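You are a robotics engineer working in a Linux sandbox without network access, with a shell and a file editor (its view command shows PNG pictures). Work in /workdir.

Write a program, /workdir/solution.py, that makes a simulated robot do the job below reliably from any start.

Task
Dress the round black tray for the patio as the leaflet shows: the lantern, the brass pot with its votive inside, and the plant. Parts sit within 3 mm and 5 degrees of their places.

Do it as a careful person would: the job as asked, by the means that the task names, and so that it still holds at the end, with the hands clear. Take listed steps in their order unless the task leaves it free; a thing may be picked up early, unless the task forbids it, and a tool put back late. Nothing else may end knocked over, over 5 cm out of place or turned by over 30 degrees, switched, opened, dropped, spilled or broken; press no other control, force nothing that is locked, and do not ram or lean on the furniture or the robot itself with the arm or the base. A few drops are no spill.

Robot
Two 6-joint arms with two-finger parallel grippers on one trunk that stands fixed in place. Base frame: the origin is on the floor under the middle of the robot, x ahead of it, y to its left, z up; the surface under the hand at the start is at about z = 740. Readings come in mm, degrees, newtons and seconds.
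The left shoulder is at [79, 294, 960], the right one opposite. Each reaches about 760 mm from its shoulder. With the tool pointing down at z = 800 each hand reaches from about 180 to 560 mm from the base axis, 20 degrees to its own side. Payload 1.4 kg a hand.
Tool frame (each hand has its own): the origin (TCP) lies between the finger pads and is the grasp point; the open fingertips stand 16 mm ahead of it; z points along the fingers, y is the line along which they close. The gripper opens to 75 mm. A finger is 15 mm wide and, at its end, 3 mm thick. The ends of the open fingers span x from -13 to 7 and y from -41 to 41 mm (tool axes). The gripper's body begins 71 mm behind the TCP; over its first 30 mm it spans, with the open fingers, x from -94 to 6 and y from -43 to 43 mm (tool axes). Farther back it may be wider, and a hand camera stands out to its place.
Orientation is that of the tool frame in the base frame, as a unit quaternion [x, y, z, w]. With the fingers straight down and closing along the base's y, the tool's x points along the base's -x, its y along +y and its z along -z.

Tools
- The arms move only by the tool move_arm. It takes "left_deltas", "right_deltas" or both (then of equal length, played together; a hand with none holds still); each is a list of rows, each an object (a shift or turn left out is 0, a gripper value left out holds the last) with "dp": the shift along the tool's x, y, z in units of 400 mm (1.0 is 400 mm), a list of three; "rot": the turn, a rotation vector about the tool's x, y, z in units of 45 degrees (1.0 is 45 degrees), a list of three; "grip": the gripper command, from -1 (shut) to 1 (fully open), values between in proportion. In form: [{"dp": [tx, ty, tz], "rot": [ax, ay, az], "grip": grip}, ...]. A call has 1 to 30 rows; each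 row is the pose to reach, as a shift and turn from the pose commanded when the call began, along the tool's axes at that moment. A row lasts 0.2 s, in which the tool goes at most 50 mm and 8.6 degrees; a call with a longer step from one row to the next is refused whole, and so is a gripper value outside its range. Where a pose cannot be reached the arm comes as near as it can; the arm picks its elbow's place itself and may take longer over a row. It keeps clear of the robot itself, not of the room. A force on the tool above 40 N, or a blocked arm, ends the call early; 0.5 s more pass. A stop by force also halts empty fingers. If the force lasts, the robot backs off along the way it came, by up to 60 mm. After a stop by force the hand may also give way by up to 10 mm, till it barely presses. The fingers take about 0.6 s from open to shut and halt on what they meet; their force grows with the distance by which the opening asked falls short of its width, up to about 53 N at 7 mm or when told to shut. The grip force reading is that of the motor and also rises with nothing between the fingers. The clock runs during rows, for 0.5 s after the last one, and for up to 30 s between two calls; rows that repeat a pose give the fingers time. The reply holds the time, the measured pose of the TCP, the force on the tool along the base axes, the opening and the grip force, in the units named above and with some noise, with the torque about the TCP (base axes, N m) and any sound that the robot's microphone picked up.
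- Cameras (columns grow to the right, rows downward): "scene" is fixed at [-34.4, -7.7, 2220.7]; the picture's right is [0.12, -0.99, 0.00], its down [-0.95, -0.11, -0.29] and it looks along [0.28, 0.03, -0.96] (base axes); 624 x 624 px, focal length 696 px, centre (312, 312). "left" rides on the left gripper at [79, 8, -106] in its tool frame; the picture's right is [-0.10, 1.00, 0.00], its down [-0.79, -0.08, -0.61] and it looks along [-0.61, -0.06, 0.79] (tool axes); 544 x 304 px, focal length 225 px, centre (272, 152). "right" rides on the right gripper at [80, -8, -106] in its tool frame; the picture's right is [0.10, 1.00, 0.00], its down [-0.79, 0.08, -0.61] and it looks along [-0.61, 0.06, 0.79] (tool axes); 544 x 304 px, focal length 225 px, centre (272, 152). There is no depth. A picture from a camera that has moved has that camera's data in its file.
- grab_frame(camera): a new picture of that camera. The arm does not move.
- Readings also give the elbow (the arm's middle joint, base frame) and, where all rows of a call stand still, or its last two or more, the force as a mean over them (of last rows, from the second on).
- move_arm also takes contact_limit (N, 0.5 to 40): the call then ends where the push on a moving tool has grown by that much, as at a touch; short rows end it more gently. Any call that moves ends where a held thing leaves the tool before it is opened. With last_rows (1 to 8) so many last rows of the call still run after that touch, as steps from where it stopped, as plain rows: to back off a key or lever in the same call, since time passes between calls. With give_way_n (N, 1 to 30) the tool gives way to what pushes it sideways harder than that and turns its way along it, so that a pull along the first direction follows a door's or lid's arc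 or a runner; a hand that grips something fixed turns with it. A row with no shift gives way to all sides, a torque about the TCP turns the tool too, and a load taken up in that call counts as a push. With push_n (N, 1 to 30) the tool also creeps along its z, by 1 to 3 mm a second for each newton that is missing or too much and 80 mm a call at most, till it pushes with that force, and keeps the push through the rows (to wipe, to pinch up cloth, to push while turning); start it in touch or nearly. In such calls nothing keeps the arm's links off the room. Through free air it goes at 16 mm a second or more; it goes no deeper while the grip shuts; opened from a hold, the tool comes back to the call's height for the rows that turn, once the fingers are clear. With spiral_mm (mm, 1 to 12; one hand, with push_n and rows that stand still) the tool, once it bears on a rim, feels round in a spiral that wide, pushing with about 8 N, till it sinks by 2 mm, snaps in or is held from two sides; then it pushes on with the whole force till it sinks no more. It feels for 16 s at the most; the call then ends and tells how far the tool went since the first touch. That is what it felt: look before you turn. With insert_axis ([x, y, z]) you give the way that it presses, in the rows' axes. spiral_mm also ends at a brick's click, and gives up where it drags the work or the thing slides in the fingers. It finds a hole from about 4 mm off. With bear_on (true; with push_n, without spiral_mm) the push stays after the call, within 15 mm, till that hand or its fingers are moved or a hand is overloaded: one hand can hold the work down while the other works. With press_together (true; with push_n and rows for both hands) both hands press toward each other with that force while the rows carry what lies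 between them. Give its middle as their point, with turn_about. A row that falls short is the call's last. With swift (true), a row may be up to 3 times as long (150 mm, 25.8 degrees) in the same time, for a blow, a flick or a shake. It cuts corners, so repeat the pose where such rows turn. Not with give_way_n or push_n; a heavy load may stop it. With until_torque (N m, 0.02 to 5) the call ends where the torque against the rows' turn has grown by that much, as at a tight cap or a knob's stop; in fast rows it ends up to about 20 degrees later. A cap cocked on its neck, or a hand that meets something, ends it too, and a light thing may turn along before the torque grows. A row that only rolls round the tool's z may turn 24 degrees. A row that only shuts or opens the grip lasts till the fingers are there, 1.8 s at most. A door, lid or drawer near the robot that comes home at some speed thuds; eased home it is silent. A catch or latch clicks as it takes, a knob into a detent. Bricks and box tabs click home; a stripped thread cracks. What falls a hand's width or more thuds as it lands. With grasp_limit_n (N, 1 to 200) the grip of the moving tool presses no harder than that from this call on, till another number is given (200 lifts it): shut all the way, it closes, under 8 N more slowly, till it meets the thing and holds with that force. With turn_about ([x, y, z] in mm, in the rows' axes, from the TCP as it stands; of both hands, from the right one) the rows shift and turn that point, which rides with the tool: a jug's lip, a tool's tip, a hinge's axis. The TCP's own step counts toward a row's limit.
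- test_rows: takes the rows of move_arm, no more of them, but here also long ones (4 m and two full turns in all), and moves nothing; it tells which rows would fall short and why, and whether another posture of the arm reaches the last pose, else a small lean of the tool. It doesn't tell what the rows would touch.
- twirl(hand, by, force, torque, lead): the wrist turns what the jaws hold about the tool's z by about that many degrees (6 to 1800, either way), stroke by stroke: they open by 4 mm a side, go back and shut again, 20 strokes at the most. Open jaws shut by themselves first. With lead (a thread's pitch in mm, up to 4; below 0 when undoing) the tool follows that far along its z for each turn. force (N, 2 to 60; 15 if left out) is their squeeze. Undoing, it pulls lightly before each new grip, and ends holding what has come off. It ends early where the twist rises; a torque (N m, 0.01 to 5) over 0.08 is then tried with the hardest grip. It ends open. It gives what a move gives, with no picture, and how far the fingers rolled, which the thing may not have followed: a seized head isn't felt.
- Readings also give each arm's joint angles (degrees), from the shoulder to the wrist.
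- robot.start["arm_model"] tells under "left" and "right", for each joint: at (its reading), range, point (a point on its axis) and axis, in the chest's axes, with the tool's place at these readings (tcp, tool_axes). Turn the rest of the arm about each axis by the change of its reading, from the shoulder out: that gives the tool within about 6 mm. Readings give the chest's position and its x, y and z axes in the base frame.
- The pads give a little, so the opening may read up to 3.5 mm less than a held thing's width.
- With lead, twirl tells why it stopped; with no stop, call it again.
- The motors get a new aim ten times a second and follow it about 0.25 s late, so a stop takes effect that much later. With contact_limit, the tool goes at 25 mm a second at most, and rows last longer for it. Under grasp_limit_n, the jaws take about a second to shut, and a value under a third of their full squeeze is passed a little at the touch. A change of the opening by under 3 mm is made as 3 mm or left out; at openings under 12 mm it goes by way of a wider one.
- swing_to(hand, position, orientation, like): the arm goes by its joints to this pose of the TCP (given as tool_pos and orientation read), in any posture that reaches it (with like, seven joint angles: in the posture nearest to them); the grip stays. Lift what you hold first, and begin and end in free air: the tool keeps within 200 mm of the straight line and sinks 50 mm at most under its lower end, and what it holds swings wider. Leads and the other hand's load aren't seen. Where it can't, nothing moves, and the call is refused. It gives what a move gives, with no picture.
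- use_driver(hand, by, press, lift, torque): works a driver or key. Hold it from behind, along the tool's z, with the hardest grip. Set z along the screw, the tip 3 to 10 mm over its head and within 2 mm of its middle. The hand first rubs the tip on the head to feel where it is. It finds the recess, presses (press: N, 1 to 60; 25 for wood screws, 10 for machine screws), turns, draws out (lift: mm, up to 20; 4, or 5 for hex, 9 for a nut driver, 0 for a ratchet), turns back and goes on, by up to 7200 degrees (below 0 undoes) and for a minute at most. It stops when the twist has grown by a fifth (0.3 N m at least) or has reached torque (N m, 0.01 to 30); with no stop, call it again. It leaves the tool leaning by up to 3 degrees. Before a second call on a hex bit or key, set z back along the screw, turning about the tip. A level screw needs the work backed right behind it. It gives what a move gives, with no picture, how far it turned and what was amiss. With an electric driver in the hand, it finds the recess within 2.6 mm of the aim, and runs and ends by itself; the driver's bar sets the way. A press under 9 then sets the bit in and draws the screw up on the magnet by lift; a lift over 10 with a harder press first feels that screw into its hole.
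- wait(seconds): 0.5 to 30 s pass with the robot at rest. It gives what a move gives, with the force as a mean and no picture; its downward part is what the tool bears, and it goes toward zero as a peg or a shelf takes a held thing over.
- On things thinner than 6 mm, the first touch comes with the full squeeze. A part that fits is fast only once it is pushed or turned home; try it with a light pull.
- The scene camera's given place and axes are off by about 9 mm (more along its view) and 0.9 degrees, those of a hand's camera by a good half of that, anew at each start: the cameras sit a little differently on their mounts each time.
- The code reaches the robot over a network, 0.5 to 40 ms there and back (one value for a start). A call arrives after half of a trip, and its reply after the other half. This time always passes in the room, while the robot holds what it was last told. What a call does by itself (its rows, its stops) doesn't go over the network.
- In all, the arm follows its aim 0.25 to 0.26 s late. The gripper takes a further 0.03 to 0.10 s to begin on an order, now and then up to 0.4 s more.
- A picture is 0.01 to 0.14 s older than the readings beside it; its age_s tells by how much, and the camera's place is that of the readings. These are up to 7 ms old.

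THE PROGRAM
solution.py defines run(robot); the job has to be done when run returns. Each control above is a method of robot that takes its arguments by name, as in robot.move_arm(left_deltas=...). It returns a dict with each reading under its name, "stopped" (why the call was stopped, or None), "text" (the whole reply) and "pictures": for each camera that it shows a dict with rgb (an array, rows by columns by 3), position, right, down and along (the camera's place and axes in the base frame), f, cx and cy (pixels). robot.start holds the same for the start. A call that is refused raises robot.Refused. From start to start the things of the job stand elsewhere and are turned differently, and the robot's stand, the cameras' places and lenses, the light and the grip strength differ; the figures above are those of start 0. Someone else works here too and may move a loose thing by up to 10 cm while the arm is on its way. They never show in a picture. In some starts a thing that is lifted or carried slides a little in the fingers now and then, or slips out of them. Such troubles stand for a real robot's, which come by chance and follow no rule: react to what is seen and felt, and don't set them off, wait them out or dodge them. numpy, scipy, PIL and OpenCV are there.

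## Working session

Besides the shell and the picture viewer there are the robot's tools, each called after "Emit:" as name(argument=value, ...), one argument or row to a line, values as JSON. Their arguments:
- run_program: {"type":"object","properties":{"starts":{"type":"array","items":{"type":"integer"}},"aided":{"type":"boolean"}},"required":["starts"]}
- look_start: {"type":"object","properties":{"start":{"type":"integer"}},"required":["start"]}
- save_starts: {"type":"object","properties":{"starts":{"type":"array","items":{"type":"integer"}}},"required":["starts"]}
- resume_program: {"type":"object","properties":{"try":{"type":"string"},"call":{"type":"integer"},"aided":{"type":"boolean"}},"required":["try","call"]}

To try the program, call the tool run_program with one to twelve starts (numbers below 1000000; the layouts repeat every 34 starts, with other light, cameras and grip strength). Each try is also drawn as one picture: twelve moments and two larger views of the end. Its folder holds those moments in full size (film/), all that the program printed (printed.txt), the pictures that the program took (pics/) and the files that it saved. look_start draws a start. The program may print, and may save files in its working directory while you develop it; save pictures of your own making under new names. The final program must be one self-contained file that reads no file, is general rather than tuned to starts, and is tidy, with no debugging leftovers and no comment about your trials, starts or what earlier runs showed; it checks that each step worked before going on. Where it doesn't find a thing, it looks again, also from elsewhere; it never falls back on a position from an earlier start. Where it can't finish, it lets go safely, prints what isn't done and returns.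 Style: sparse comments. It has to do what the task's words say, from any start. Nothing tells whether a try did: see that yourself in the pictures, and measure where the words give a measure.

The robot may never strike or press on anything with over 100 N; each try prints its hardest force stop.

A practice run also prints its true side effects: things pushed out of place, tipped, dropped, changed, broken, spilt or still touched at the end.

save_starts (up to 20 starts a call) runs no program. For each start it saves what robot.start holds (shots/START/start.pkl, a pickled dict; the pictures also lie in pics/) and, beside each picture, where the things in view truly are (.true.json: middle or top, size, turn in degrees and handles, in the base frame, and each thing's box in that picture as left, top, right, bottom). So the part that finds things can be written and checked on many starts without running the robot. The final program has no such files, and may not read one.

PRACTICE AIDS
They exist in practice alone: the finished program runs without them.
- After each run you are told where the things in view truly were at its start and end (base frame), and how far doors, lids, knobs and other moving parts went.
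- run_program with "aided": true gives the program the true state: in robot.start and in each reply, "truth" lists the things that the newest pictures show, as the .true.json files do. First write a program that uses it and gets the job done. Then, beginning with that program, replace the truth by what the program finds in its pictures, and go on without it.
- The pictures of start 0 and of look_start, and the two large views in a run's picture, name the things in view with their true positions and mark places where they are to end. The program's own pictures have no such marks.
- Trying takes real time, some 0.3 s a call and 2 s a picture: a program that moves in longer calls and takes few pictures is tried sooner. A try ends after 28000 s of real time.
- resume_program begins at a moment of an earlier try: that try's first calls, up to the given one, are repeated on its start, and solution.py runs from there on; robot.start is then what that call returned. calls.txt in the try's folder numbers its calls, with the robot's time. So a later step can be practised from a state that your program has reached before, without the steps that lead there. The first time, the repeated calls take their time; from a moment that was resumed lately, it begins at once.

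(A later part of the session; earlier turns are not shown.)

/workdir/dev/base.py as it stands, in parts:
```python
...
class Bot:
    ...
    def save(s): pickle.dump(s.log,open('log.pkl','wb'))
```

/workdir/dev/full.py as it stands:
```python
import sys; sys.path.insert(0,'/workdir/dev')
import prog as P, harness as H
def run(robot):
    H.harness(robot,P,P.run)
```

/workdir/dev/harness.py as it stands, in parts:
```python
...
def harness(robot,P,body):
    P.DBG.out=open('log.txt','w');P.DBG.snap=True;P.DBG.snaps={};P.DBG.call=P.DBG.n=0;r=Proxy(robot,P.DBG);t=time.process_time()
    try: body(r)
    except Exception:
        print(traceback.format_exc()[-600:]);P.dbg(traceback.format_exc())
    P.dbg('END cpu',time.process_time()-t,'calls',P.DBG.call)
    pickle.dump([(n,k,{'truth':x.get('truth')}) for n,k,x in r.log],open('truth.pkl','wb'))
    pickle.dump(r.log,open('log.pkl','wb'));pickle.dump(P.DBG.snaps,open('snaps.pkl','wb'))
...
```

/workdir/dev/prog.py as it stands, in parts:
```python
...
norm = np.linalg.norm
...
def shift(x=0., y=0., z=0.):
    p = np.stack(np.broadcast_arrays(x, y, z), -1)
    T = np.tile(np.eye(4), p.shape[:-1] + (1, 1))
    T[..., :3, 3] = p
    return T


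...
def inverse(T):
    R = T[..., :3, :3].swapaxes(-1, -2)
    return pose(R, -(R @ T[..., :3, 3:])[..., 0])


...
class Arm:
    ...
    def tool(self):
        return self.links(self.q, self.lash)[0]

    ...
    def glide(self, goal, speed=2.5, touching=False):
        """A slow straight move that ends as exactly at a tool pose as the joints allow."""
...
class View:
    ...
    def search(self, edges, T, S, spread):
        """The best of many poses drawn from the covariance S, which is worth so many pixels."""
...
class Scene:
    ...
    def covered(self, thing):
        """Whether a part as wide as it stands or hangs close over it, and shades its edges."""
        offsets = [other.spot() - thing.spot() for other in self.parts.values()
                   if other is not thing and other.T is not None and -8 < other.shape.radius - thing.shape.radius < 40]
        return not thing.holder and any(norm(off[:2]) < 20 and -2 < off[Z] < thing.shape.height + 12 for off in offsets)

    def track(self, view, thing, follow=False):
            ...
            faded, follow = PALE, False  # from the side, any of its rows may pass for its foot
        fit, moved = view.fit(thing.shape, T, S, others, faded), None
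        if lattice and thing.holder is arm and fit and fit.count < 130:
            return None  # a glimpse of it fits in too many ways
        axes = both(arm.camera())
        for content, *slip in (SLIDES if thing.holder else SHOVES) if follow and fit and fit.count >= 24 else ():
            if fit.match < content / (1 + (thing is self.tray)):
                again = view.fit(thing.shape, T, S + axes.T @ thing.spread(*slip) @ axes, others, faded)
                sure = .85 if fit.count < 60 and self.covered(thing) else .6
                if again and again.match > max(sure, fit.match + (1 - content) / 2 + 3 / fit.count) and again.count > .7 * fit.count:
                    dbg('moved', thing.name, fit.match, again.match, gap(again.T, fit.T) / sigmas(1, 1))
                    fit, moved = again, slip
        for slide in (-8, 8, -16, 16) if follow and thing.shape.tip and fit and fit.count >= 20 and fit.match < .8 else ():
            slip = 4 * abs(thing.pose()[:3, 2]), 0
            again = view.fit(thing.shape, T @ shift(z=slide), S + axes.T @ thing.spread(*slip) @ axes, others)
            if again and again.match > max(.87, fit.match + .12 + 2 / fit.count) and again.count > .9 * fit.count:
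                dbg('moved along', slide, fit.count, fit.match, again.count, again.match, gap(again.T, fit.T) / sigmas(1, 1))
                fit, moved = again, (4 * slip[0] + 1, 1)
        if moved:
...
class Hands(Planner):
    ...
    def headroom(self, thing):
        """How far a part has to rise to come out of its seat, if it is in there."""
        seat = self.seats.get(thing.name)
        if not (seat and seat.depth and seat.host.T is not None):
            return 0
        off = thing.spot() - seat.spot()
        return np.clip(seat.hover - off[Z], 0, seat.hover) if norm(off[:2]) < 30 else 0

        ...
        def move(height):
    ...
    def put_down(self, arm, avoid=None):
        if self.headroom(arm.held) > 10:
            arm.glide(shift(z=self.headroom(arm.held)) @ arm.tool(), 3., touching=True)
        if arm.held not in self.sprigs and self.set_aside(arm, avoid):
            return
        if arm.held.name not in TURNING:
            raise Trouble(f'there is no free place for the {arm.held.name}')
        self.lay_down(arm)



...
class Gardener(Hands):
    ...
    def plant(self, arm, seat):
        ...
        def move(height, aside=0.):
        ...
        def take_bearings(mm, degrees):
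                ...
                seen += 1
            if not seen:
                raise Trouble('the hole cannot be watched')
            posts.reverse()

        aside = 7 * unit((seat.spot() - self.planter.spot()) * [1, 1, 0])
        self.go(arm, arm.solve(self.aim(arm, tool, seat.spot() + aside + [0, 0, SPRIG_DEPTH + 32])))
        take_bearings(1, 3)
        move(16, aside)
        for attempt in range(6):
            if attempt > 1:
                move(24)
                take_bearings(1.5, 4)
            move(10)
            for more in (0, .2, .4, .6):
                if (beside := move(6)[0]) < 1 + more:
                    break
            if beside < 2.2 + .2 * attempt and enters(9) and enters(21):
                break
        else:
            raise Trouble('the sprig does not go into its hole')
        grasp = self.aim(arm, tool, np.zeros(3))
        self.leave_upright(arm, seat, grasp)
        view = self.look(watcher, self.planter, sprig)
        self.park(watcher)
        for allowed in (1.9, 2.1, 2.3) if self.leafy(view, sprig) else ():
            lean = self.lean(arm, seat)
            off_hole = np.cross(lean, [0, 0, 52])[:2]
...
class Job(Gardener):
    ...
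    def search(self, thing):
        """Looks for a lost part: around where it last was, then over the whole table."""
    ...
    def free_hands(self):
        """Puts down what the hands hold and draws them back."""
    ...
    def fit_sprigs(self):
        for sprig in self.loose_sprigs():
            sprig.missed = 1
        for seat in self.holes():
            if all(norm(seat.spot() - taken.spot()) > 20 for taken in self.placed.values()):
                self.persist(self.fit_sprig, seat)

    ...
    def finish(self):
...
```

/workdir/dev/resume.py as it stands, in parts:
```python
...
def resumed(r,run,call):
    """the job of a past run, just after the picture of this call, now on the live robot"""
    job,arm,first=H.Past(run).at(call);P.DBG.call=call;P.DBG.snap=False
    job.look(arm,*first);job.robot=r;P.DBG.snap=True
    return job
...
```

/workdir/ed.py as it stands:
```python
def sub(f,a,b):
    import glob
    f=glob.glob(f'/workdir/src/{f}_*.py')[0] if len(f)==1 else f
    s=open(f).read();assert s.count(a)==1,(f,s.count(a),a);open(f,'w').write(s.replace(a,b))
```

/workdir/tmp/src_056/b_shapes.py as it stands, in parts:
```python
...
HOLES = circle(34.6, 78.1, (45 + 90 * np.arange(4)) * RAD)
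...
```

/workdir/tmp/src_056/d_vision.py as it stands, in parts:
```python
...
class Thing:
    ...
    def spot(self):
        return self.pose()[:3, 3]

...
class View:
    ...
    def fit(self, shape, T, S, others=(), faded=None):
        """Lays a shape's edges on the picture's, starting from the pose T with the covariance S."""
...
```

```bash
cd /workdir; python - <<'E'
from PIL import Image
ims=[Image.open(f'runs/056_start503/v{n}.jpg') for n in (632,634,636,642)]
w,h=ims[0].size;print(w,h)
S=Image.new('RGB',(2*w,2*h))
for i,m in enumerate(ims):S.paste(m,((i%2)*w,(i//2)*h))
S.thumbnail((1800,1200));S.save('tmp/sheet.png')
E
grep -h "moved sprig\|moved along" runs/05[3-6]*/log.txt | head -80; grep -l "moved sprig" runs/0*/log.txt | wc -l
```

```text
1088 608
[644] moved sprig 0.47 0.93 [ 2.08  1.8   5.07 -2.76  1.52  0.61]
[348] moved sprig 0.5 0.78 [ 0.05 -0.74  0.5  -0.26  0.05 -0.04]
[511] moved sprig 0.06 0.88 [-8.73 10.89  9.1  -0.1  -0.05 -0.06]
[515] moved sprig 0.0 0.95 [ 33.31 -11.07 -17.77  -0.02   0.12  -0.13]
[517] moved sprig 0.06 0.76 [-12.01   6.78   8.01   0.2    0.04  -0.34]
[517] moved along -16 34 0.76 32 1.0 [-1.43  7.51  7.85  0.13  0.02 -0.08]
[695] moved along -8 40 0.78 40 0.95 [-0.29  1.48 -1.14  0.55  0.3   0.24]
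[655] moved sprig 0.09 0.91 [-8.48 10.27  8.89 -0.08 -0.15  0.04]
[659] moved along 8 38 0.71 38 1.0 [ 6.71 -5.76 -6.83  0.08 -0.22 -0.17]
[417] moved sprig 0.25 0.89 [-0.12 -1.79  5.68 -2.67  0.08 -0.09]
[353] moved sprig 0.0 1.0 [-9.81 -1.12 -0.34  0.01 -0.13  0.39]
[426] moved along -8 28 0.71 28 1.0 [ 0.59  0.37 -0.43  0.04 -0.   -0.  ]
[573] moved along -16 31 0.77 29 1.0 [  1.23  -3.31 -14.86  -0.04  -0.03   0.02]
[575] moved along -16 31 0.71 29 1.0 [  1.24  -3.47 -15.9    0.     0.07   0.  ]
[578] moved along -16 29 0.69 29 1.0 [  1.06  -2.81 -15.86   0.45   0.14   0.01]
[681] moved along -16 33 0.67 31 1.0 [  1.26  -3.65 -15.58  -0.22  -0.09   0.  ]
[683] moved along -16 29 0.59 31 0.94 [  0.95  -2.71 -15.77   0.48   0.18   0.  ]
[686] moved along -16 31 0.71 29 0.93 [  1.04  -3.18 -15.64   0.16   0.11  -0.1 ]
[844] moved along -8 30 0.73 30 0.93 [ 0.43 -0.58  0.83 -0.19 -0.09 -0.09]
[519] moved sprig 0.03 0.97 [-5.27  5.37  4.42 -0.07 -0.1   0.02]
[529] moved sprig 0.5 0.97 [-10.04   2.48  -1.25  -1.06  -2.78   2.18]
[418] moved sprig 0.14 0.91 [ 0.01 -1.96  5.64 -2.9  -0.24 -0.21]
[524] moved sprig 0.55 1.0 [-1.26  0.34 -0.09  0.51  1.48 -2.21]
[562] moved sprig 0.48 0.93 [-0.08  1.    8.11 -4.04 -0.4   0.06]
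[565] moved sprig 0.71 0.91 [-2.31 -3.6  -0.91  1.56  0.63 -1.18]
[634] moved sprig 0.38 0.65 [-1.79 10.64 -2.75 -0.28 -0.81 -2.36]
[638] moved sprig 0.06 0.71 [-15.76   3.29  -2.78   1.01  -3.73  -8.95]
[642] moved sprig 0.09 0.73 [-18.38   1.68   0.28  -0.61  -4.05 -13.29]
[926] moved sprig 0.71 0.98 [-0.02 -1.3  15.86 -1.89  0.25  0.01]
[1063] moved sprig 0.67 0.87 [-0.08  0.7  -1.02  0.09  0.28  0.4 ]
[1154] moved sprig 0.76 0.94 [-0.12  0.41  8.54 -0.88 -0.14 -0.04]
[613] moved along 8 21 0.48 22 0.95 [-0.12  4.39  6.29  0.47  1.02  1.11]
[357] moved sprig 0.78 0.97 [-1.64 -0.16  0.84 -0.07 -0.13 -0.25]
[529] moved sprig 0.44 0.64 [ 0.5  -1.97 -0.41 -0.48 -0.16  0.12]
[368] moved sprig 0.26 0.97 [ 0.43 -1.08  3.6   0.46 -0.02  0.28]
[510] moved along -16 33 0.73 33 1.0 [  1.02  -3.12 -15.68   0.27   0.18   0.01]
99
```

View /workdir/tmp/sheet.png

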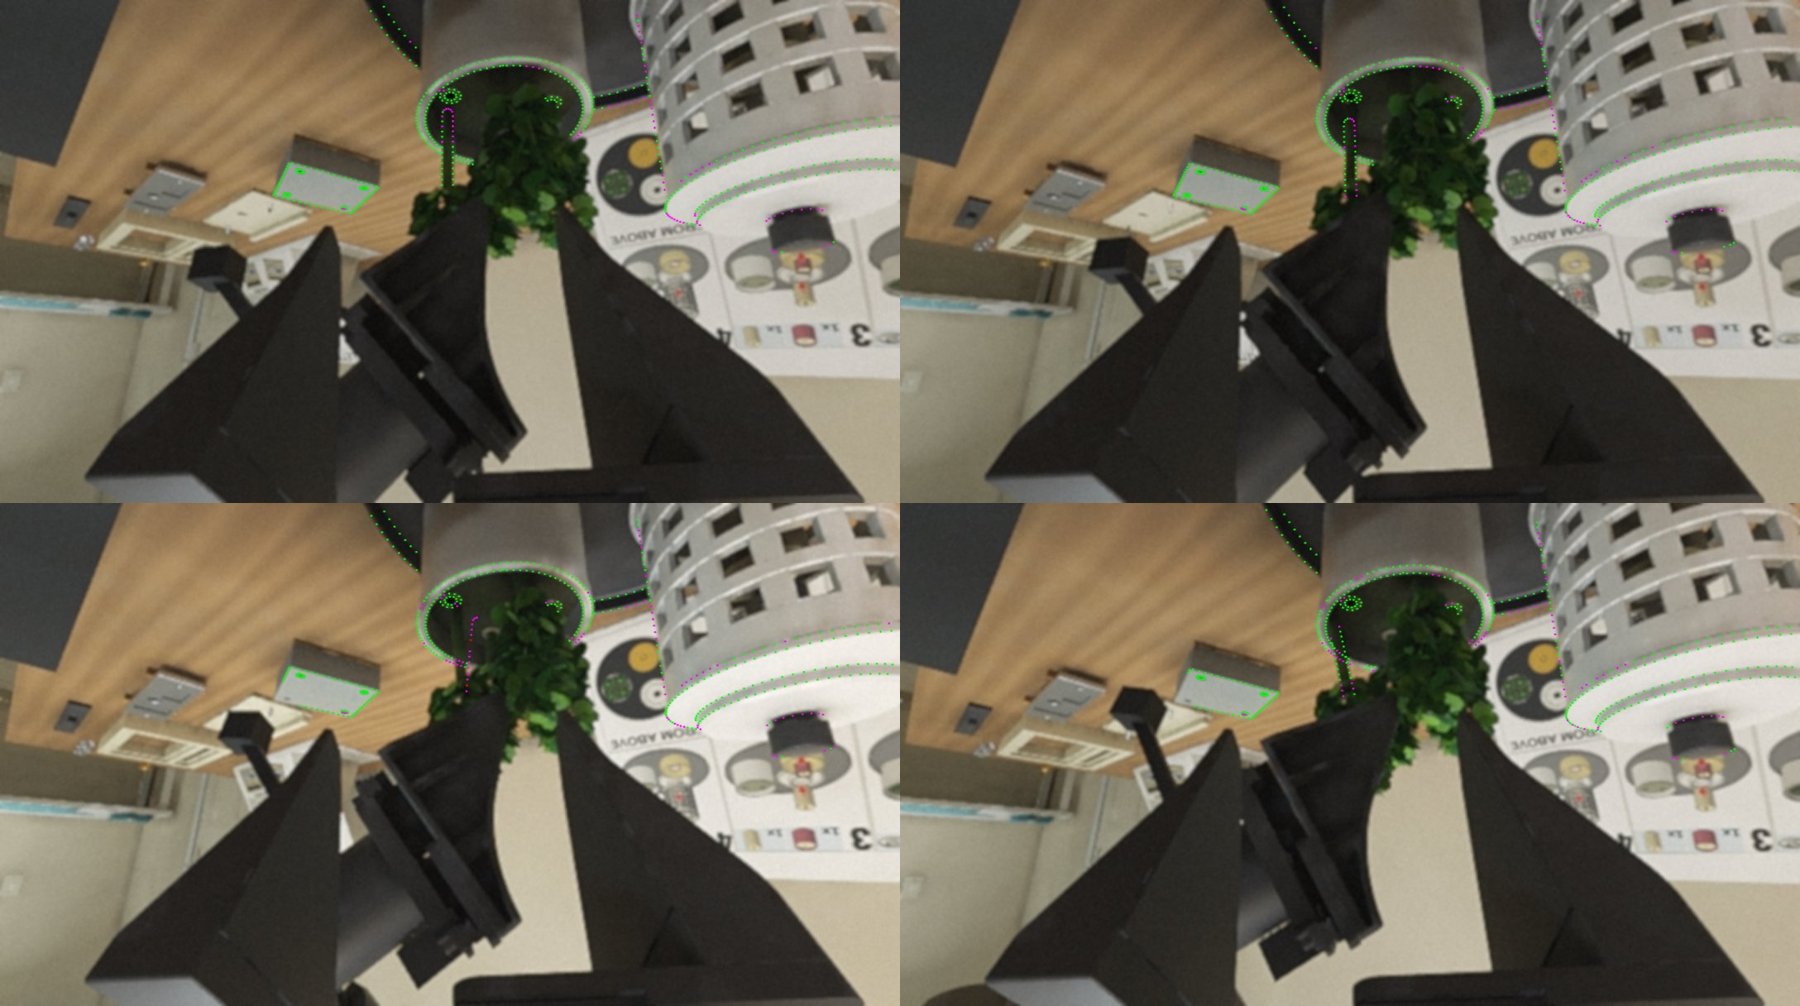

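```bash
cd /workdir; cat > t200.py <<'E'
# held-sprig 'moved' events: did the estimate get better or worse?
import glob,re,numpy as np
rows=[]
for f in sorted(glob.glob('runs/0[3-5]*/log.txt')):
    L=open(f).read().split('\n')
    prev=None
    for i,l in enumerate(L):
        m=re.match(r'\[(\d+)\] moved sprig ([\d.]+) ([\d.]+) \[(.*?)\]',l)
        if m:
            n=m[1]; look=next((x for x in L[i:i+6] if x.startswith(f'[{n}] look')),'')
            tr=next((x for x in L[i:i+8] if x.startswith(f'[{n}]      |')),'')
            e=re.search(r'sprig true \[(.*?)\] t(\d+) y\S+ err \[(.*?)\] t([\d.]+)',tr)
            p=re.search(r'planter true \[(.*?)\] t(\d+) y\S+ err \[(.*?)\]',tr)
            if e and p and ' left ' in look:
                err=np.array(e[3].split(),float)-np.array(p[3].split(),float)
                rows.append((float(m[3]),f[5:17],n,float(m[2]),np.round(np.linalg.norm(np.array(m[4].split(),float)[:3]),1),np.round(err,1),e[4]))
for r in sorted(rows,key=lambda r:r[0]):print(*r)
E
python t200.py; sed -n 1670,1712p runs/056_start503/log.txt | grep -v "play\|^    " | cut -c1-190
```

```text
0.64 040_start415 942 0.04 18.8 [-0.5  1.7  9. ] 10.9
0.65 056_start503 634 0.38 11.1 [ 1.3  0.3 13.6] 2.1
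0.67 050_start619 623 0.47 12.5 [ 0.4  6.6 11. ] 2.1
0.67 052_start620 193 0.42 1.4 [-0.3 -0.5  0.5] 0.4
0.68 034_start314 532 0.09 4.6 [ 2.1 -2.4 -2.4] 0.4
0.7 034_start311 526 0.52 1.3 [ 2.2 -0.2 -1.2] 0.5
0.7 035_start344 662 0.52 1.2 [0.4 0.  1.4] 1.9
0.7 040_start415 940 0.07 18.4 [-0.1  0.7  3.1] 10.0
0.71 035_start356 534 0.18 3.3 [ 0.8 -0.8 -1.8] 2.8
0.71 056_start503 638 0.06 16.3 [ 1.7  2.5 15.1] 8.2
0.72 033_start339 740 0.53 4.9 [ 1.9 -1.8 -1.6] 0.6
0.73 056_start503 642 0.09 18.5 [ 2.3  2.5 14. ] 12.2
0.74 050_start619 629 0.15 4.0 [ 1.   0.3 -0.3] 1.6
0.76 035_start367 597 0.58 9.6 [-0.5  0.2  3.4] 1.9
0.76 040_start433 748 0.45 6.2 [ 1.1 -0.9 -0.8] 7.3
0.76 040_start433 808 0.08 18.7 [0.7 0.  0.1] 9.9
0.77 040_start433 1265 0.03 12.4 [ 1.1 -1.3 -0.7] 4.9
0.79 035_start350 1362 0.57 7.6 [ 0.1 -0.2  7.3] 0.7
0.8 033_start339 742 0.56 4.9 [ 1.4 -1.6 -1.8] 1.5
0.8 040_start433 805 0.0 13.8 [ 0.8 -0.1 -0.8] 8.7
0.81 034_start314 536 0.14 4.6 [0.1 0.2 4.6] 1.5
0.81 040_start433 611 0.61 3.4 [1.1 0.1 0.9] 7.5
0.81 040_start433 1182 0.06 15.4 [ 2.8 -1.   5.8] 9.1
0.82 034_start333 654 0.59 4.0 [-0.1 -0.6  4.6] 0.7
0.82 035_start354 571 0.13 4.0 [0.6 0.  2.3] 1.3
0.83 040_start428 499 0.61 0.5 [-0.5  0.5  1.7] 1.0
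0.83 040_start433 1178 0.63 3.7 [ 3.7 -2.9  7. ] 1.2
0.84 031_start210 422 0.56 3.3 [ 0.8 -0.1 -0.1] 1.5
0.84 031_start237 515 0.65 2.0 [0.7 0.9 1.4] 0.3
0.84 040_start415 934 0.14 20.0 [ 0.1  0.2 -2.9] 11.4
0.84 040_start433 793 0.59 5.2 [0.2 1.1 3.4] 2.9
0.87 040_start433 1174 0.67 3.2 [ 3.4 -2.   3.7] 1.8
0.87 040_start433 1261 0.67 0.7 [ 0.4 -0.4  0.6] 0.5
0.87 056_start503 1063 0.67 1.2 [0.  0.8 0.7] 0.5
0.88 035_start354 412 0.69 7.8 [ 2.1 -0.8 -1.3] 0.1
0.88 040_start433 649 0.69 2.3 [0.2 0.6 1.3] 0.3
0.9 031_start218 551 0.7 9.2 [ 0.6 -0.4  9.8] 0.7
0.9 036_start392 519 0.72 3.9 [ 0.4 -0.5  4.8] 1.4
0.91 031_start237 384 0.69 7.9 [0.6 0.  0.8] 0.9
0.91 034_start320 393 0.72 8.4 [ 2.4 -1.  -0.8] 0.7
0.91 040_start415 944 0.08 20.4 [-1.7  3.1  0.6] 17.1
0.91 056_start503 565 0.71 4.4 [1.7 1.6 3.1] 3.0
0.92 031_start207 640 0.72 3.7 [-1.7  0.   1.1] 0.5
0.92 035_start356 538 0.12 4.2 [ 1.3 -0.4  1.1] 1.4
0.92 049_start442 389 0.72 7.7 [0.9 0.5 0.2] 0.9
0.93 033_start310 462 0.72 5.8 [-0.2 -0.5  3.2] 3.5
0.93 053_start633 644 0.47 5.8 [-0.5 -2.8  2.2] 0.9
0.94 035_start356 378 0.74 5.3 [ 1.6 -1.   0.3] 1.8
0.94 035_start356 617 0.75 4.9 [ 2.7 -0.8 -0.4] 1.3
0.94 040_start423 801 0.73 11.3 [-0.4  0.1 12.2] 0.5
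0.94 040_start433 867 0.0 17.1 [ 0.5 -0.5 -2.3] 6.1
0.94 040_start433 1191 0.03 25.9 [ 0.9 -1.7 -1.9] 14.7
0.97 033_start338 432 0.69 2.9 [ 1.7 -0.6  0.8] 1.1
0.97 035_start354 489 0.76 1.4 [-1.  -2.  -1.6] 0.8
0.97 040_start433 1065 0.0 10.8 [-0.6 -0.4  0.1] 5.6
0.97 040_start433 1071 0.0 25.4 [ 1.  -0.8 -1. ] 11.5
0.97 040_start433 1118 0.03 27.2 [ 0.5 -0.4 -0.8] 12.8
0.97 056_start521 357 0.78 1.8 [0.3 0.6 1.3] 0.5
1.0 031_start210 346 0.79 4.1 [ 1.8 -0.9 -0.1] 0.9
1.0 031_start212 350 0.75 6.7 [ 0.5 -0.2 -3.2] 2.4
1.0 035_start351 485 0.79 2.3 [-0.8  1.1  0.4] 0.9
1.0 035_start356 382 0.78 4.4 [ 0.2 -1.3  0.3] 1.7
1.0 040_start433 1067 0.03 22.9 [ 1.4  0.2 -0.9] 11.3
1.0 040_start433 1114 0.06 13.8 [ 0.6 -0.6 -0.7] 6.6
1.0 040_start433 1116 0.03 21.5 [ 0.7 -1.4 -1.5] 10.8
[789] look 342 left plar:150/75 sprg:36/100 tray:50/96 potd:91/87 leat:17/94 land:84/80 lane:39/100 slee:40/35 blok:56/98
[789]      | planter true [ 359 -156  794] t0 y-77 err [ 6.7 -0.7 -1. ] t0.2 | sprig true [ 329 -174  917] t2 y122 err [ 6.  -0.5 -0.5] t2.2
[789] over sprig [-3.44  2.65 59.03] 2.23
[791] look 343 left plar:136/79 sprg:34/88 tray:103/83 potd:81/93 land:97/85 lane:14/100 slee:56/36
[791]      | planter true [ 359 -156  794] t0 y-77 err [ 6.7 -0.7 -1. ] t0.2 | sprig true [ 328 -174  917] t2 y122 err [ 6.7 -0.3 -1.2] t2.3
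[791] over sprig [-3.96  2.7  58.32] 2.33
[791] turned 13.19
[793] look 344 left plar:138/80 sprg:32/62 tray:104/87 potd:80/94 land:97/82 lane:14/100 slee:56/38
[793]      | planter true [ 359 -156  794] t0 y-77 err [ 6.7 -0.6 -1. ] t0.2 | sprig true [ 331 -175  903] t0 y121 err [ 5.5 -0.2 -1.3] t0.7
[793] over sprig [-0.74 -0.4  44.14] 0.69
[793] turned 13.59
[795] look 345 left plar:136/81 sprg:32/56 tray:104/83 potd:80/96 land:98/83 lane:14/100 slee:56/39
[795]      | planter true [ 359 -156  794] t0 y-77 err [ 6.6 -0.6 -1. ] t0.2 | sprig true [ 332 -176  901] t1 y121 err [ 5.5  0.5 -0.7] t0.3
[795] over sprig [ 1.39 -0.26 42.73] 0.32
[795] turned 13.51
[797] look 346 left plar:137/80 sprg:32/53 tray:104/86 potd:81/93 land:99/82 lane:14/100 slee:56/38
[797]      | planter true [ 359 -156  794] t0 y-77 err [ 6.6 -0.5 -1. ] t0.2 | sprig true [ 333 -174  901] t1 y121 err [ 5.3  0.8 -1.3] t0.3
[797] over sprig [ 2.28  2.11 42.16] 0.33
[797] turned 13.75
[799] look 347 left plar:131/82 sprg:32/56 tray:104/85 potd:80/94 land:99/83 lane:14/93 slee:56/29
[799]      | planter true [ 359 -156  794] t0 y-77 err [ 6.6 -0.5 -1. ] t0.2 | sprig true [ 331 -175  899] t1 y121 err [ 6.4  1.  -1. ] t0.7
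[799] over sprig [ 1.86  1.25 40.45] 0.71
[799] turned 13.12
[801] look 348 left plar:132/82 sprg:32/41 tray:105/85 potd:80/90 land:99/84 lane:14/93 slee:57/32
[801]      | planter true [ 359 -156  794] t0 y-77 err [ 6.6 -0.5 -1. ] t0.2 | sprig true [ 330 -176  899] t1 y121 err [ 5.8  0.  -1.1] t0.1
[801] over sprig [-0.64 -0.83 40.41] 0.11
[801] turned 13.11
[803] look 349 left plar:125/80 sprg:29/55 tray:105/78 potd:80/92 land:99/83 lane:14/93 slee:57/37
[803]      | planter true [ 359 -156  794] t0 y-77 err [ 6.5 -0.4 -1. ] t0.2 | sprig true [ 335 -176  892] t1 y119 err [ 6.3 -0.3 -1.9] t0.6
[803] over sprig [ 5.66 -1.42 32.56] 0.57
[804] turned 14.28
[804] TROUBLE Trouble('the sprig has turned in the fingers')
```

```bash
cd /workdir; grep -n -E "turned|lifted|gripped|choose sprig|rearrange|TROUBLE|placed" runs/056_start503/log.txt | awk -F'[][]' '$2>640' | cut -c1-150 | head -90; grep -n "HOLES\b\|SPRIG_DEPTH =" src/b_shapes.py; grep -h "turned [0-9]" runs/05*/log.txt | awk '{print int($3)}' | sort -n | uniq -c
```

```text
1375:[642] turned 22.77
1376:[642] TROUBLE Trouble('the sprig has turned in the fingers')
1379:[643] TROUBLE in recovery the right arm was stopped
1382:[644] TROUBLE in recovery the right arm was stopped
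1412:[665] choose sprig None inf pitch None
1421:[669] rearrange 3.65 7 False
1433:[677] gripped sprig 5.0
1439:[680] lifted sprig 5.0 [ 1.16  0.24  2.59 -0.24  0.3   0.03]
1452:[689] choose sprig right 4.61 pitch 55.0
1461:[693] choose sprig right 4.37 pitch 55.0
1473:[703] gripped sprig 36.4
1479:[706] lifted sprig 36.4 [-0.15 -0.34  0.94  0.19 -0.43 -0.06]
1499:[716] turned 1.03
1504:[718] turned 1.11
1509:[720] turned 1.1
1514:[722] turned 0.96
1519:[724] turned 1.27
1524:[726] turned 1.36
1529:[728] turned 1.11
1535:[731] turned 2.86
1540:[733] turned 3.38
1545:[735] turned 3.14
1550:[737] turned 3.35
1555:[739] turned 3.48
1561:[742] turned 3.49
1583:[751] turned 5.95
1588:[753] turned 6.44
1593:[755] turned 6.09
1598:[757] turned 5.9
1603:[759] turned 5.95
1608:[761] turned 5.69
1614:[764] turned 5.71
1636:[773] turned 9.17
1641:[775] turned 9.5
1646:[777] turned 9.33
1651:[779] turned 9.02
1657:[782] turned 11.76
1679:[791] turned 13.19
1684:[793] turned 13.59
1689:[795] turned 13.51
1694:[797] turned 13.75
1699:[799] turned 13.12
1704:[801] turned 13.11
1710:[804] turned 14.28
1711:[804] TROUBLE Trouble('the sprig has turned in the fingers')
1720:[811] choose sprig right 8.25 pitch 55.0
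1733:[817] choose sprig right 7.68 pitch 48.0
1745:[826] gripped sprig 35.2
1751:[829] lifted sprig 35.2 [ 2.25 -0.29  0.02 -0.1   0.7  -0.17]
1771:[839] turned 0.3
1776:[841] turned 0.26
1781:[843] turned 0.74
1786:[845] turned 0.65
1791:[847] turned 0.7
1797:[850] turned 3.21
1802:[852] turned 3.94
1807:[854] turned 3.86
1813:[857] turned 3.87
1835:[866] turned 7.09
1840:[868] turned 7.24
1845:[870] turned 6.9
1850:[872] turned 7.51
1855:[874] turned 7.23
1860:[876] turned 7.17
1866:[879] turned 7.18
1888:[888] turned 8.0
1893:[890] turned 8.66
1898:[892] turned 7.83
1903:[894] turned 8.16
1908:[896] turned 8.15
1930:[905] turned 12.14
1935:[907] turned 12.46
1940:[909] turned 12.31
1945:[911] turned 12.11
1951:[914] turned 12.11
1973:[923] turned 14.26
1974:[923] TROUBLE Trouble('the sprig has turned in the fingers')
1984:[930] choose sprig right 13.83 pitch 55.0
1996:[936] rearrange 4.4 37 False
2008:[945] gripped sprig 36.4
2014:[948] lifted sprig 36.4 [ 0.05 -0.68  1.12  0.25 -0.   -0.09]
2028:[956] choose sprig right 13.13 pitch 55.0
2038:[960] choose sprig right 13.46 pitch 55.0
2050:[969] gripped sprig 34.8
2056:[972] lifted sprig 34.8 [ 2.53 -0.3   1.43  0.2   0.28  0.14]
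2057:[972] TROUBLE Trouble('the sprig cannot be brought to its place')
2066:[978] choose sprig right 9.67 pitch 55.0
2076:[982] choose sprig right 12.86 pitch 55.0
2088:[991] gripped sprig 35.0
2094:[994] lifted sprig 35.0 [ 0.51 -0.39  0.16  0.27 -0.06  0.06]
128:HOLES = circle(34.6, 78.1, (45 + 90 * np.arange(4)) * RAD)
133:LEAVES, SPRIG_DEPTH = 101., 34.
173:        + [(r, z, PALE, side, ALL, x, y) for x, y, z in HOLES for r, side in ((7.05, IN), (4.05, OUT))],
    815 0
    211 1
     25 2
     31 3
      4 4
      5 5
      3 6
      7 7
      5 8
     12 9
      1 11
      5 12
      9 13
      3 14
      1 22
```

```bash
cd /workdir; cat build.py; grep -n -i "snap\|resum" dev*.py src/*.py 2>/dev/null | head -20
```

```text
--
30-- run 023 (105,106,108,110,116,121,125,135 aided): 6 ok; 106 votive lost; 125 far sprig out of reach
31:- 19:50 resume test (dev/resume.py) of fallen votive on 023_start106 worked (run 024)
32-- run 025 (102,104,107,109,111,112,113,114,117,125 aided): 8 ok; 112 far sprig unreachable; 113 crash edges() empty; 111,114 long
33-- 22:30 run 026 (112,113,118,119,120,122,123,124,126,127 aided)
34-- run 026: all 10 'dressed' (112,113,118,119,120,122,123,124,126,127)
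35-- 00:10 run 027 (128-134,127,136,137 aided): drift integrator, sprig lowered to the bottom, release width 50/56 experiment (remove 'wide' dbg lines in h_sprigs afterwards)
--
38-- 127/131: review took a sprig hidden behind the finger as missing and pulled at it -> shows_planted looks again
39:- 129/132: gripping the standing sprig jolted the block and threw off the sprig lying on it -> standing sprigs last, snapped to socket, gripped upright
40-- axial retry for sprig fits; release width 50
41-028 (src_028): 10/10 aided (163,166,165,155,149,152,168,161,197,200); ~half of the sprigs lean 2-4 deg
42-- 04:05 run 031 (src_031: lean-back release + fingertip nudge), aided, 206 207 208 209 210 212 216 218 227 237
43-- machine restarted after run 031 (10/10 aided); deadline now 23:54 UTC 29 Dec
--
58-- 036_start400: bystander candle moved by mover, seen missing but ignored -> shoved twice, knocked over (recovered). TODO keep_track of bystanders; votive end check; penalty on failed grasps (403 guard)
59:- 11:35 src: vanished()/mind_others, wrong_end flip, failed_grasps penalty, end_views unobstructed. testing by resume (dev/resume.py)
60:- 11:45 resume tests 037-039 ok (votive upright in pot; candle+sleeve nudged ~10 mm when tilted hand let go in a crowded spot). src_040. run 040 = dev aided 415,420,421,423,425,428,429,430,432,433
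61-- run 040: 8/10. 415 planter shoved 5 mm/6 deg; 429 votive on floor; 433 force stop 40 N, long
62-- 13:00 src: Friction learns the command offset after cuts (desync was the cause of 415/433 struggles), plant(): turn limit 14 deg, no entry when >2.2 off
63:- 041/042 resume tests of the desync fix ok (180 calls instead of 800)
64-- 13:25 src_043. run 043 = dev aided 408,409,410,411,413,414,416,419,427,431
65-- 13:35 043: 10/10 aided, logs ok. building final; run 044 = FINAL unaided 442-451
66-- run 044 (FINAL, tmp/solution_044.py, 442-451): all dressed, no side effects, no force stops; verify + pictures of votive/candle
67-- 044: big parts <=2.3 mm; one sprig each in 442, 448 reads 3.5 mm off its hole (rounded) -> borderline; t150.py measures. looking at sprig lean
import ast,glob,re,sys
def source(): return ''.join(open(f).read() for f in sorted(glob.glob('/workdir/src/*.py')))
def dev():
    s=source();open('/workdir/dev/prog.py','w').write(s+'\n\n'+open('/workdir/dev/hooks.py').read())
def clean():
    s=source();lines=s.split('\n');drop=set();put={}
    def isdbg(n): return isinstance(n,ast.Expr) and isinstance(n.value,ast.Call) and getattr(n.value.func,'id','').startswith('dbg') or lines[n.lineno-1].endswith('# dbg')
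    for node in ast.walk(ast.parse(s)):
        for field in ('body','orelse','finalbody'):
            body=getattr(node,field,None)
            if isinstance(body,list) and body:
                bad=[n for n in body if isdbg(n)]
                for n in bad: drop|=set(range(n.lineno-1,n.end_lineno))
                if len(bad)==len(body): put[body[0].lineno-1]=' '*body[0].col_offset+'continue'
                if isinstance(node,ast.ExceptHandler) and node.name and not any(isinstance(x,ast.Name) and x.id==node.name for n in body if n not in bad for x in ast.walk(n)):
                    put[node.lineno-1]=lines[node.lineno-1].replace(' as '+node.name,'')
    out='\n'.join(put.get(k,l) for k,l in enumerate(lines) if k not in drop or k in put)
    assert 'dbg' not in out,[l for l in out.split('\n') if 'dbg' in l]
    compile(out,'solution.py','exec')
    return out
if __name__=='__main__':
    dev();open('/workdir/dev/final.py','w').write(clean())
    if 'final' in sys.argv: open('/workdir/solution.py','w').write(clean())
    if 'dev' in sys.argv: open('/workdir/solution.py','w').write(open('/workdir/dev/full.py').read())
```

```bash
cd /workdir; cat dev/resume.py; cat dev/full.py; python - <<'E'
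from ed import sub
sub('e',"""                sure = .85 if fit.count < 60 and self.covered(thing) else .6
                if again and again.match > max(sure, fit.match + (1 - content) / 2 + 3 / fit.count) and again.count > .7 * fit.count:
""","""                if not again:
                    continue
                shortened = thing.shape.tip and (inverse(fit.T) @ again.T)[Z, 3] > 6  # a dark tip may just be lost against the soil
                sure = .85 if shortened or fit.count < 60 and self.covered(thing) else .6
                if again.match > max(sure, fit.match + (1 - content) / 2 + 3 / fit.count) and again.count > .7 * fit.count:
""")
sub('h',"""        move(16, aside)
        for attempt in range(6):
            if attempt > 1:
                move(24)
                take_bearings(1.5, 4)
            move(10)
            for more in (0, .2, .4, .6):
                if (beside := move(6)[0]) < 1 + more:
                    break
""","""        move(16, aside)
        beside = 0
        for attempt in range(6):
            if attempt > 1 or beside > 5:
                move(24)
                take_bearings(1.5, 4)
            move(10)
            for more in (0, .2, .4, .6):
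                beside = move(6)[0]
                if not 1 + more < beside < 5:
                    break
""")
sub('g',"""        if self.headroom(arm.held) > 10:
            arm.glide(shift(z=self.headroom(arm.held)) @ arm.tool(), 3., touching=True)
""","""        off = arm.held.spot() - self.planter.spot()
        rise = HOLES[0, Z] + 44 - off[Z] if arm.held in self.sprigs and norm(off[:2]) < 65 else self.headroom(arm.held)
        if rise > 10:
            arm.glide(shift(z=rise) @ arm.tool(), 3., touching=True)
""")
E
grep -n "tip" src/b_shapes.py src/d_vision.py
```

```text
import sys; sys.path.insert(0,'/workdir/dev')
import prog as P, harness as H, numpy as np, pickle
def resumed(r,run,call):
    """the job of a past run, just after the picture of this call, now on the live robot"""
    job,arm,first=H.Past(run).at(call);P.DBG.call=call;P.DBG.snap=False
    job.look(arm,*first);job.robot=r;P.DBG.snap=True
    return job
def rest_of(job,only=None):
    try:
        while to_do := [name for name in job.seats if job.parts[name] not in job.placed and (only is None or name in only)]:
            job.persist(job.fit_part,to_do[0])
    except P.Trouble as t: print('Stopped',t)
    job.finish()
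import sys; sys.path.insert(0,'/workdir/dev')
import prog as P, harness as H
def run(robot):
    H.harness(robot,P,P.run)
src/b_shapes.py:24:                 tip=False, give=0., fades=None, waist=None):
src/b_shapes.py:27:        self.tip, self.give, self.fades = tip, give, fades
src/b_shapes.py:84:                if self.tip:
src/b_shapes.py:177:        walls=[(3.5, 5, 3.5, 55, GREEN)], kg=.02, tip=True, give=4, waist=LEAVES),
src/d_vision.py:233:            pull, total = G.T @ swell, abs(swell).sum() + 1 / (1. if shape.tip else .15) ** 2
src/d_vision.py:240:        swollen = shape.tip * edges[:, 7] * np.clip(swell @ d / total, -1.3, 1.3)
```

```bash
cd /workdir; cat runs/042*/solution.py; sed -n 640,645p runs/056_start503/calls.txt | cut -c1-150; python build.py; cat > solution.py <<'E'
import sys; sys.path.insert(0,'/workdir/dev')
import prog as P, harness as H, resume as R
def main(r):
    job=R.resumed(r,'056_start503',642)
    job.free_hands()
    try:
        job.fit_sprigs()
    except P.Trouble as t: print('Stopped',t)
    job.finish()
def run(robot): H.harness(robot,P,main)
E
```

```text
import sys; sys.path.insert(0,'/workdir/dev')
import prog as P, harness as H, resume as R, pickle, numpy as np
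CASES=[('040_start433',514,'right'),('040_start415',826,'right')]
def body(r):
    for run,call,side in CASES:
        log=pickle.load(open(f'/workdir/runs/{run}/log.pkl','rb'))
        then=log[call][2]['pictures'][side]['position']
        now=r.start['pictures'][side]['position'] if side in r.start.get('pictures',{}) else [0,0,0]
        if np.linalg.norm(np.subtract(then,now))<3: break
    else: print('no case',r.start.keys(),now);return
    print(run,call)
    job,arm,first=H.Past(run).at(call);P.DBG.call=call;P.DBG.snap=False
    for a in job.arms:
        a.friction.P=P.block_diag(a.friction.P,np.zeros((6,6)));a.friction.expect_offset(a.twists())
    job.look(arm,*first);job.robot=r;P.DBG.snap=True
    try: job.fit_sprigs();job.persist(job.review)
    except P.Trouble as t: print('Stopped',t)
    job.finish()
def run(robot):
    H.harness(robot,P,body)
640 1129.3 s grab_frame
641 1131.0 s move_arm
642 1131.1 s grab_frame
643 1135.8 s move_arm
644 1138.3 s move_arm
645 1141.9 s move_arm
```

Emit:
resume_program(
  try="056_start503",
  call=642,
  aided=true,
)

```text
start 503: the program ran to its end; ended at 1329 s after 114 calls; force stops 0; side effects: none; picture: runs/057_start503/film.png
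truly, at the start (base frame, mm): round tray middle [338.0, -65.0, 750.0], turned -89.0 degrees; lantern base middle [260.0, 207.0, 754.0], turned -86.0 degrees; battery candle middle [397.0, 214.0, 785.0], turned 44.0 degrees; lattice sleeve middle [486.0, 364.0, 815.0], turned -156.0 degrees; lantern lid middle [281.0, 355.0, 761.0], turned -94.0 degrees; brass pot middle [224.0, -340.0, 771.0], turned 75.0 degrees; scented votive middle [444.0, 143.0, 762.0], turned -85.0 degrees; pot lid middle [224.0, -482.0, 762.0], turned -174.0 degrees; round planter middle [405.0, -310.0, 789.0], turned -90.0 degrees; boxwood sprig middle [413.0, -504.0, 802.0], turned 138.0 degrees; boxwood sprig middle [439.0, -416.0, 815.0], turned -77.0 degrees; boxwood sprig middle [551.0, -335.0, 762.0], turned -31.0 degrees; boxwood sprig middle [586.0, -531.0, 762.0], turned -40.0 degrees; sprig block middle [407.0, -466.0, 760.0], turned -77.0 degrees; tray leaflet middle [632.0, 36.0, 873.0], turned -90.0 degrees
truly, at the end (base frame, mm): round tray middle [338.0, -65.0, 750.0], turned -89.0 degrees; lantern base middle [407.0, -17.0, 759.0], turned -76.0 degrees; battery candle middle [408.0, -17.0, 797.0], turned 16.0 degrees; lattice sleeve middle [408.0, -17.0, 827.0], turned 153.0 degrees; lantern lid middle [408.0, -17.0, 916.0], turned -174.0 degrees; brass pot middle [261.0, -28.0, 776.0], turned 80.0 degrees; pot lid middle [260.0, -29.0, 822.0], turned -54.0 degrees; round planter middle [346.0, -151.0, 794.0], turned -90.0 degrees; boxwood sprig middle [321.0, -124.0, 858.0], turned 179.0 degrees; boxwood sprig middle [322.0, -174.0, 858.0], turned -1.0 degrees; boxwood sprig middle [373.0, -177.0, 858.0], turned 164.0 degrees; boxwood sprig middle [371.0, -127.0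, 858.0], turned 66.0 degrees; face panel middle [280.0, -720.0, 756.0], turned -90.0 degrees; day plate middle [385.0, 570.0, 758.0], turned -90.0 degrees; panel rest middle [280.0, -720.0, 746.0], turned -90.0 degrees; sprig block middle [403.0, -463.0, 760.0], turned -73.0 degrees
The tray is dressed.
```

```bash
cd /workdir; python t178.py 056 | cut -c1-330; python t199.py 056 | tail -8; cp -r src tmp/src_057; python build.py final; cp solution.py tmp/solution_057.py; wc solution.py; python -m pyflakes solution.py 2>&1 | head; grep -n "dbg\|open(\|print(" solution.py; grep -c "#" solution.py
```

```text
056_start500 740 worst lattice sleeve 1.7 tilt 0 sprigs 0.7/1.1/0 2.1/1.8/2 0.7/1.1/0 0.7/1.1/0 | the pot is not in its placex1, the lantern base is not in its placex1
056_start501 714 worst brass pot 1.7 tilt 0 sprigs 1.6/1.4/0 1.6/1.4/0 2.1/2.2/1 2.9/3.0/2 | CUT rightx1, the right arm was stoppedx1, the sprig is not where it wasx1
056_start503 1160 worst round planter 14.5 tilt 0 sprigs 15.6/14.3/4 2.9/13.7/4 9.2/21.2/4 7.9/10.7/3 | the pot is not in its placex1, CUT rightx3, the right arm was stoppedx1, the sprig has turned in the fingersx4, the sprig cannot be brought to its placex5
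056_start506 682 worst scented votive 1.8 tilt 0 sprigs 267.1/267.2/3 0.7/1.2/0 0.7/1.4/1 0.7/1.2/0 0.7/1.2/0 | 
056_start509 698 worst lantern lid 1.6 tilt 0 sprigs 0.7/0.8/0 0.7/0.8/0 2.9/1.8/3 0.7/0.8/0 | 
056_start514 988 worst brass pot 1.8 tilt 0 sprigs 2.1/1.8/2 0.7/1.1/0 0.7/1.1/1 0.7/1.1/0 | the sleeve is not where it wasx1, UNSTACK lantern basex1, the sprig is not where it wasx1
056_start519 701 worst round planter 1.3 tilt 0 sprigs 0.7/1.8/0 0.7/0.8/0 0.7/2.0/0 1.6/2.0/2 | 
056_start521 734 worst lantern base 1.7 tilt 0 sprigs 3.5/2.8/3 0.7/1.2/1 0.7/0.8/0 0.7/1.4/0 | 
056_start526 692 worst brass pot 1.3 tilt 0 sprigs 0.7/0.3/0 0.7/0.8/0 0.7/0.8/0 1.6/1.4/1 | 
056_start529 661 worst battery candle 1.9 tilt 0 sprigs 1.6/0.3/0 2.5/0.8/2 1.6/0.8/0 0.7/1.2/0 | CUT leftx1, the left arm was stoppedx1, the pot lid is not where it wasx1
parts rms 1.94 max 14.5; sprigs vs planter rms 41.85 max 267.1, vs tray rms 42.03 max 267.2; tilts [24  5  5  4  3]
depth -0.3 0 13 [-2.  -1.8 -1.1 -0.8 -0.1  0.1  0.3  0.3  1.   1.   1.5  1.7  1.7]
depth 0 0.3 10 [0.1 0.2 0.3 0.6 1.  1.4 1.5 1.5 1.6 2.4]
depth 0.3 3 26 [-2.7 -2.7 -2.5 -1.6 -1.1 -0.8 -0.6 -0.4 -0.1  0.   0.   0.1  0.2  0.5  0.7  0.8  0.8  0.9  0.9  1.1  1.1  1.4  1.5  1.6  1.9  2.2]
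1.6 redo 0.43000000000000005 worst true [1.75 1.85 1.92 2.12 2.21 2.6 ]
1.8 redo 0.33999999999999997 worst true [1.92 2.12 2.21 2.31 2.6  2.66]
2.0 redo 0.26 worst true [1.92 2.12 2.21 2.31 2.6  2.66]
2.2 redo 0.22999999999999998 worst true [2.14 2.18 2.21 2.31 2.6  2.66]
now 0.2264150943396226 [2.18 2.21 2.31 2.6  2.66 2.9 ]
  2501  16423 129576 solution.py
python3.13: No module named pyflakes
2489:                print(f'Not parked: {trouble}.')
2491:        print(f'Not in place: {", ".join(missing)}.' if missing else 'The tray is dressed.')
2499:        print(f'Stopped: {trouble}.')
18
```

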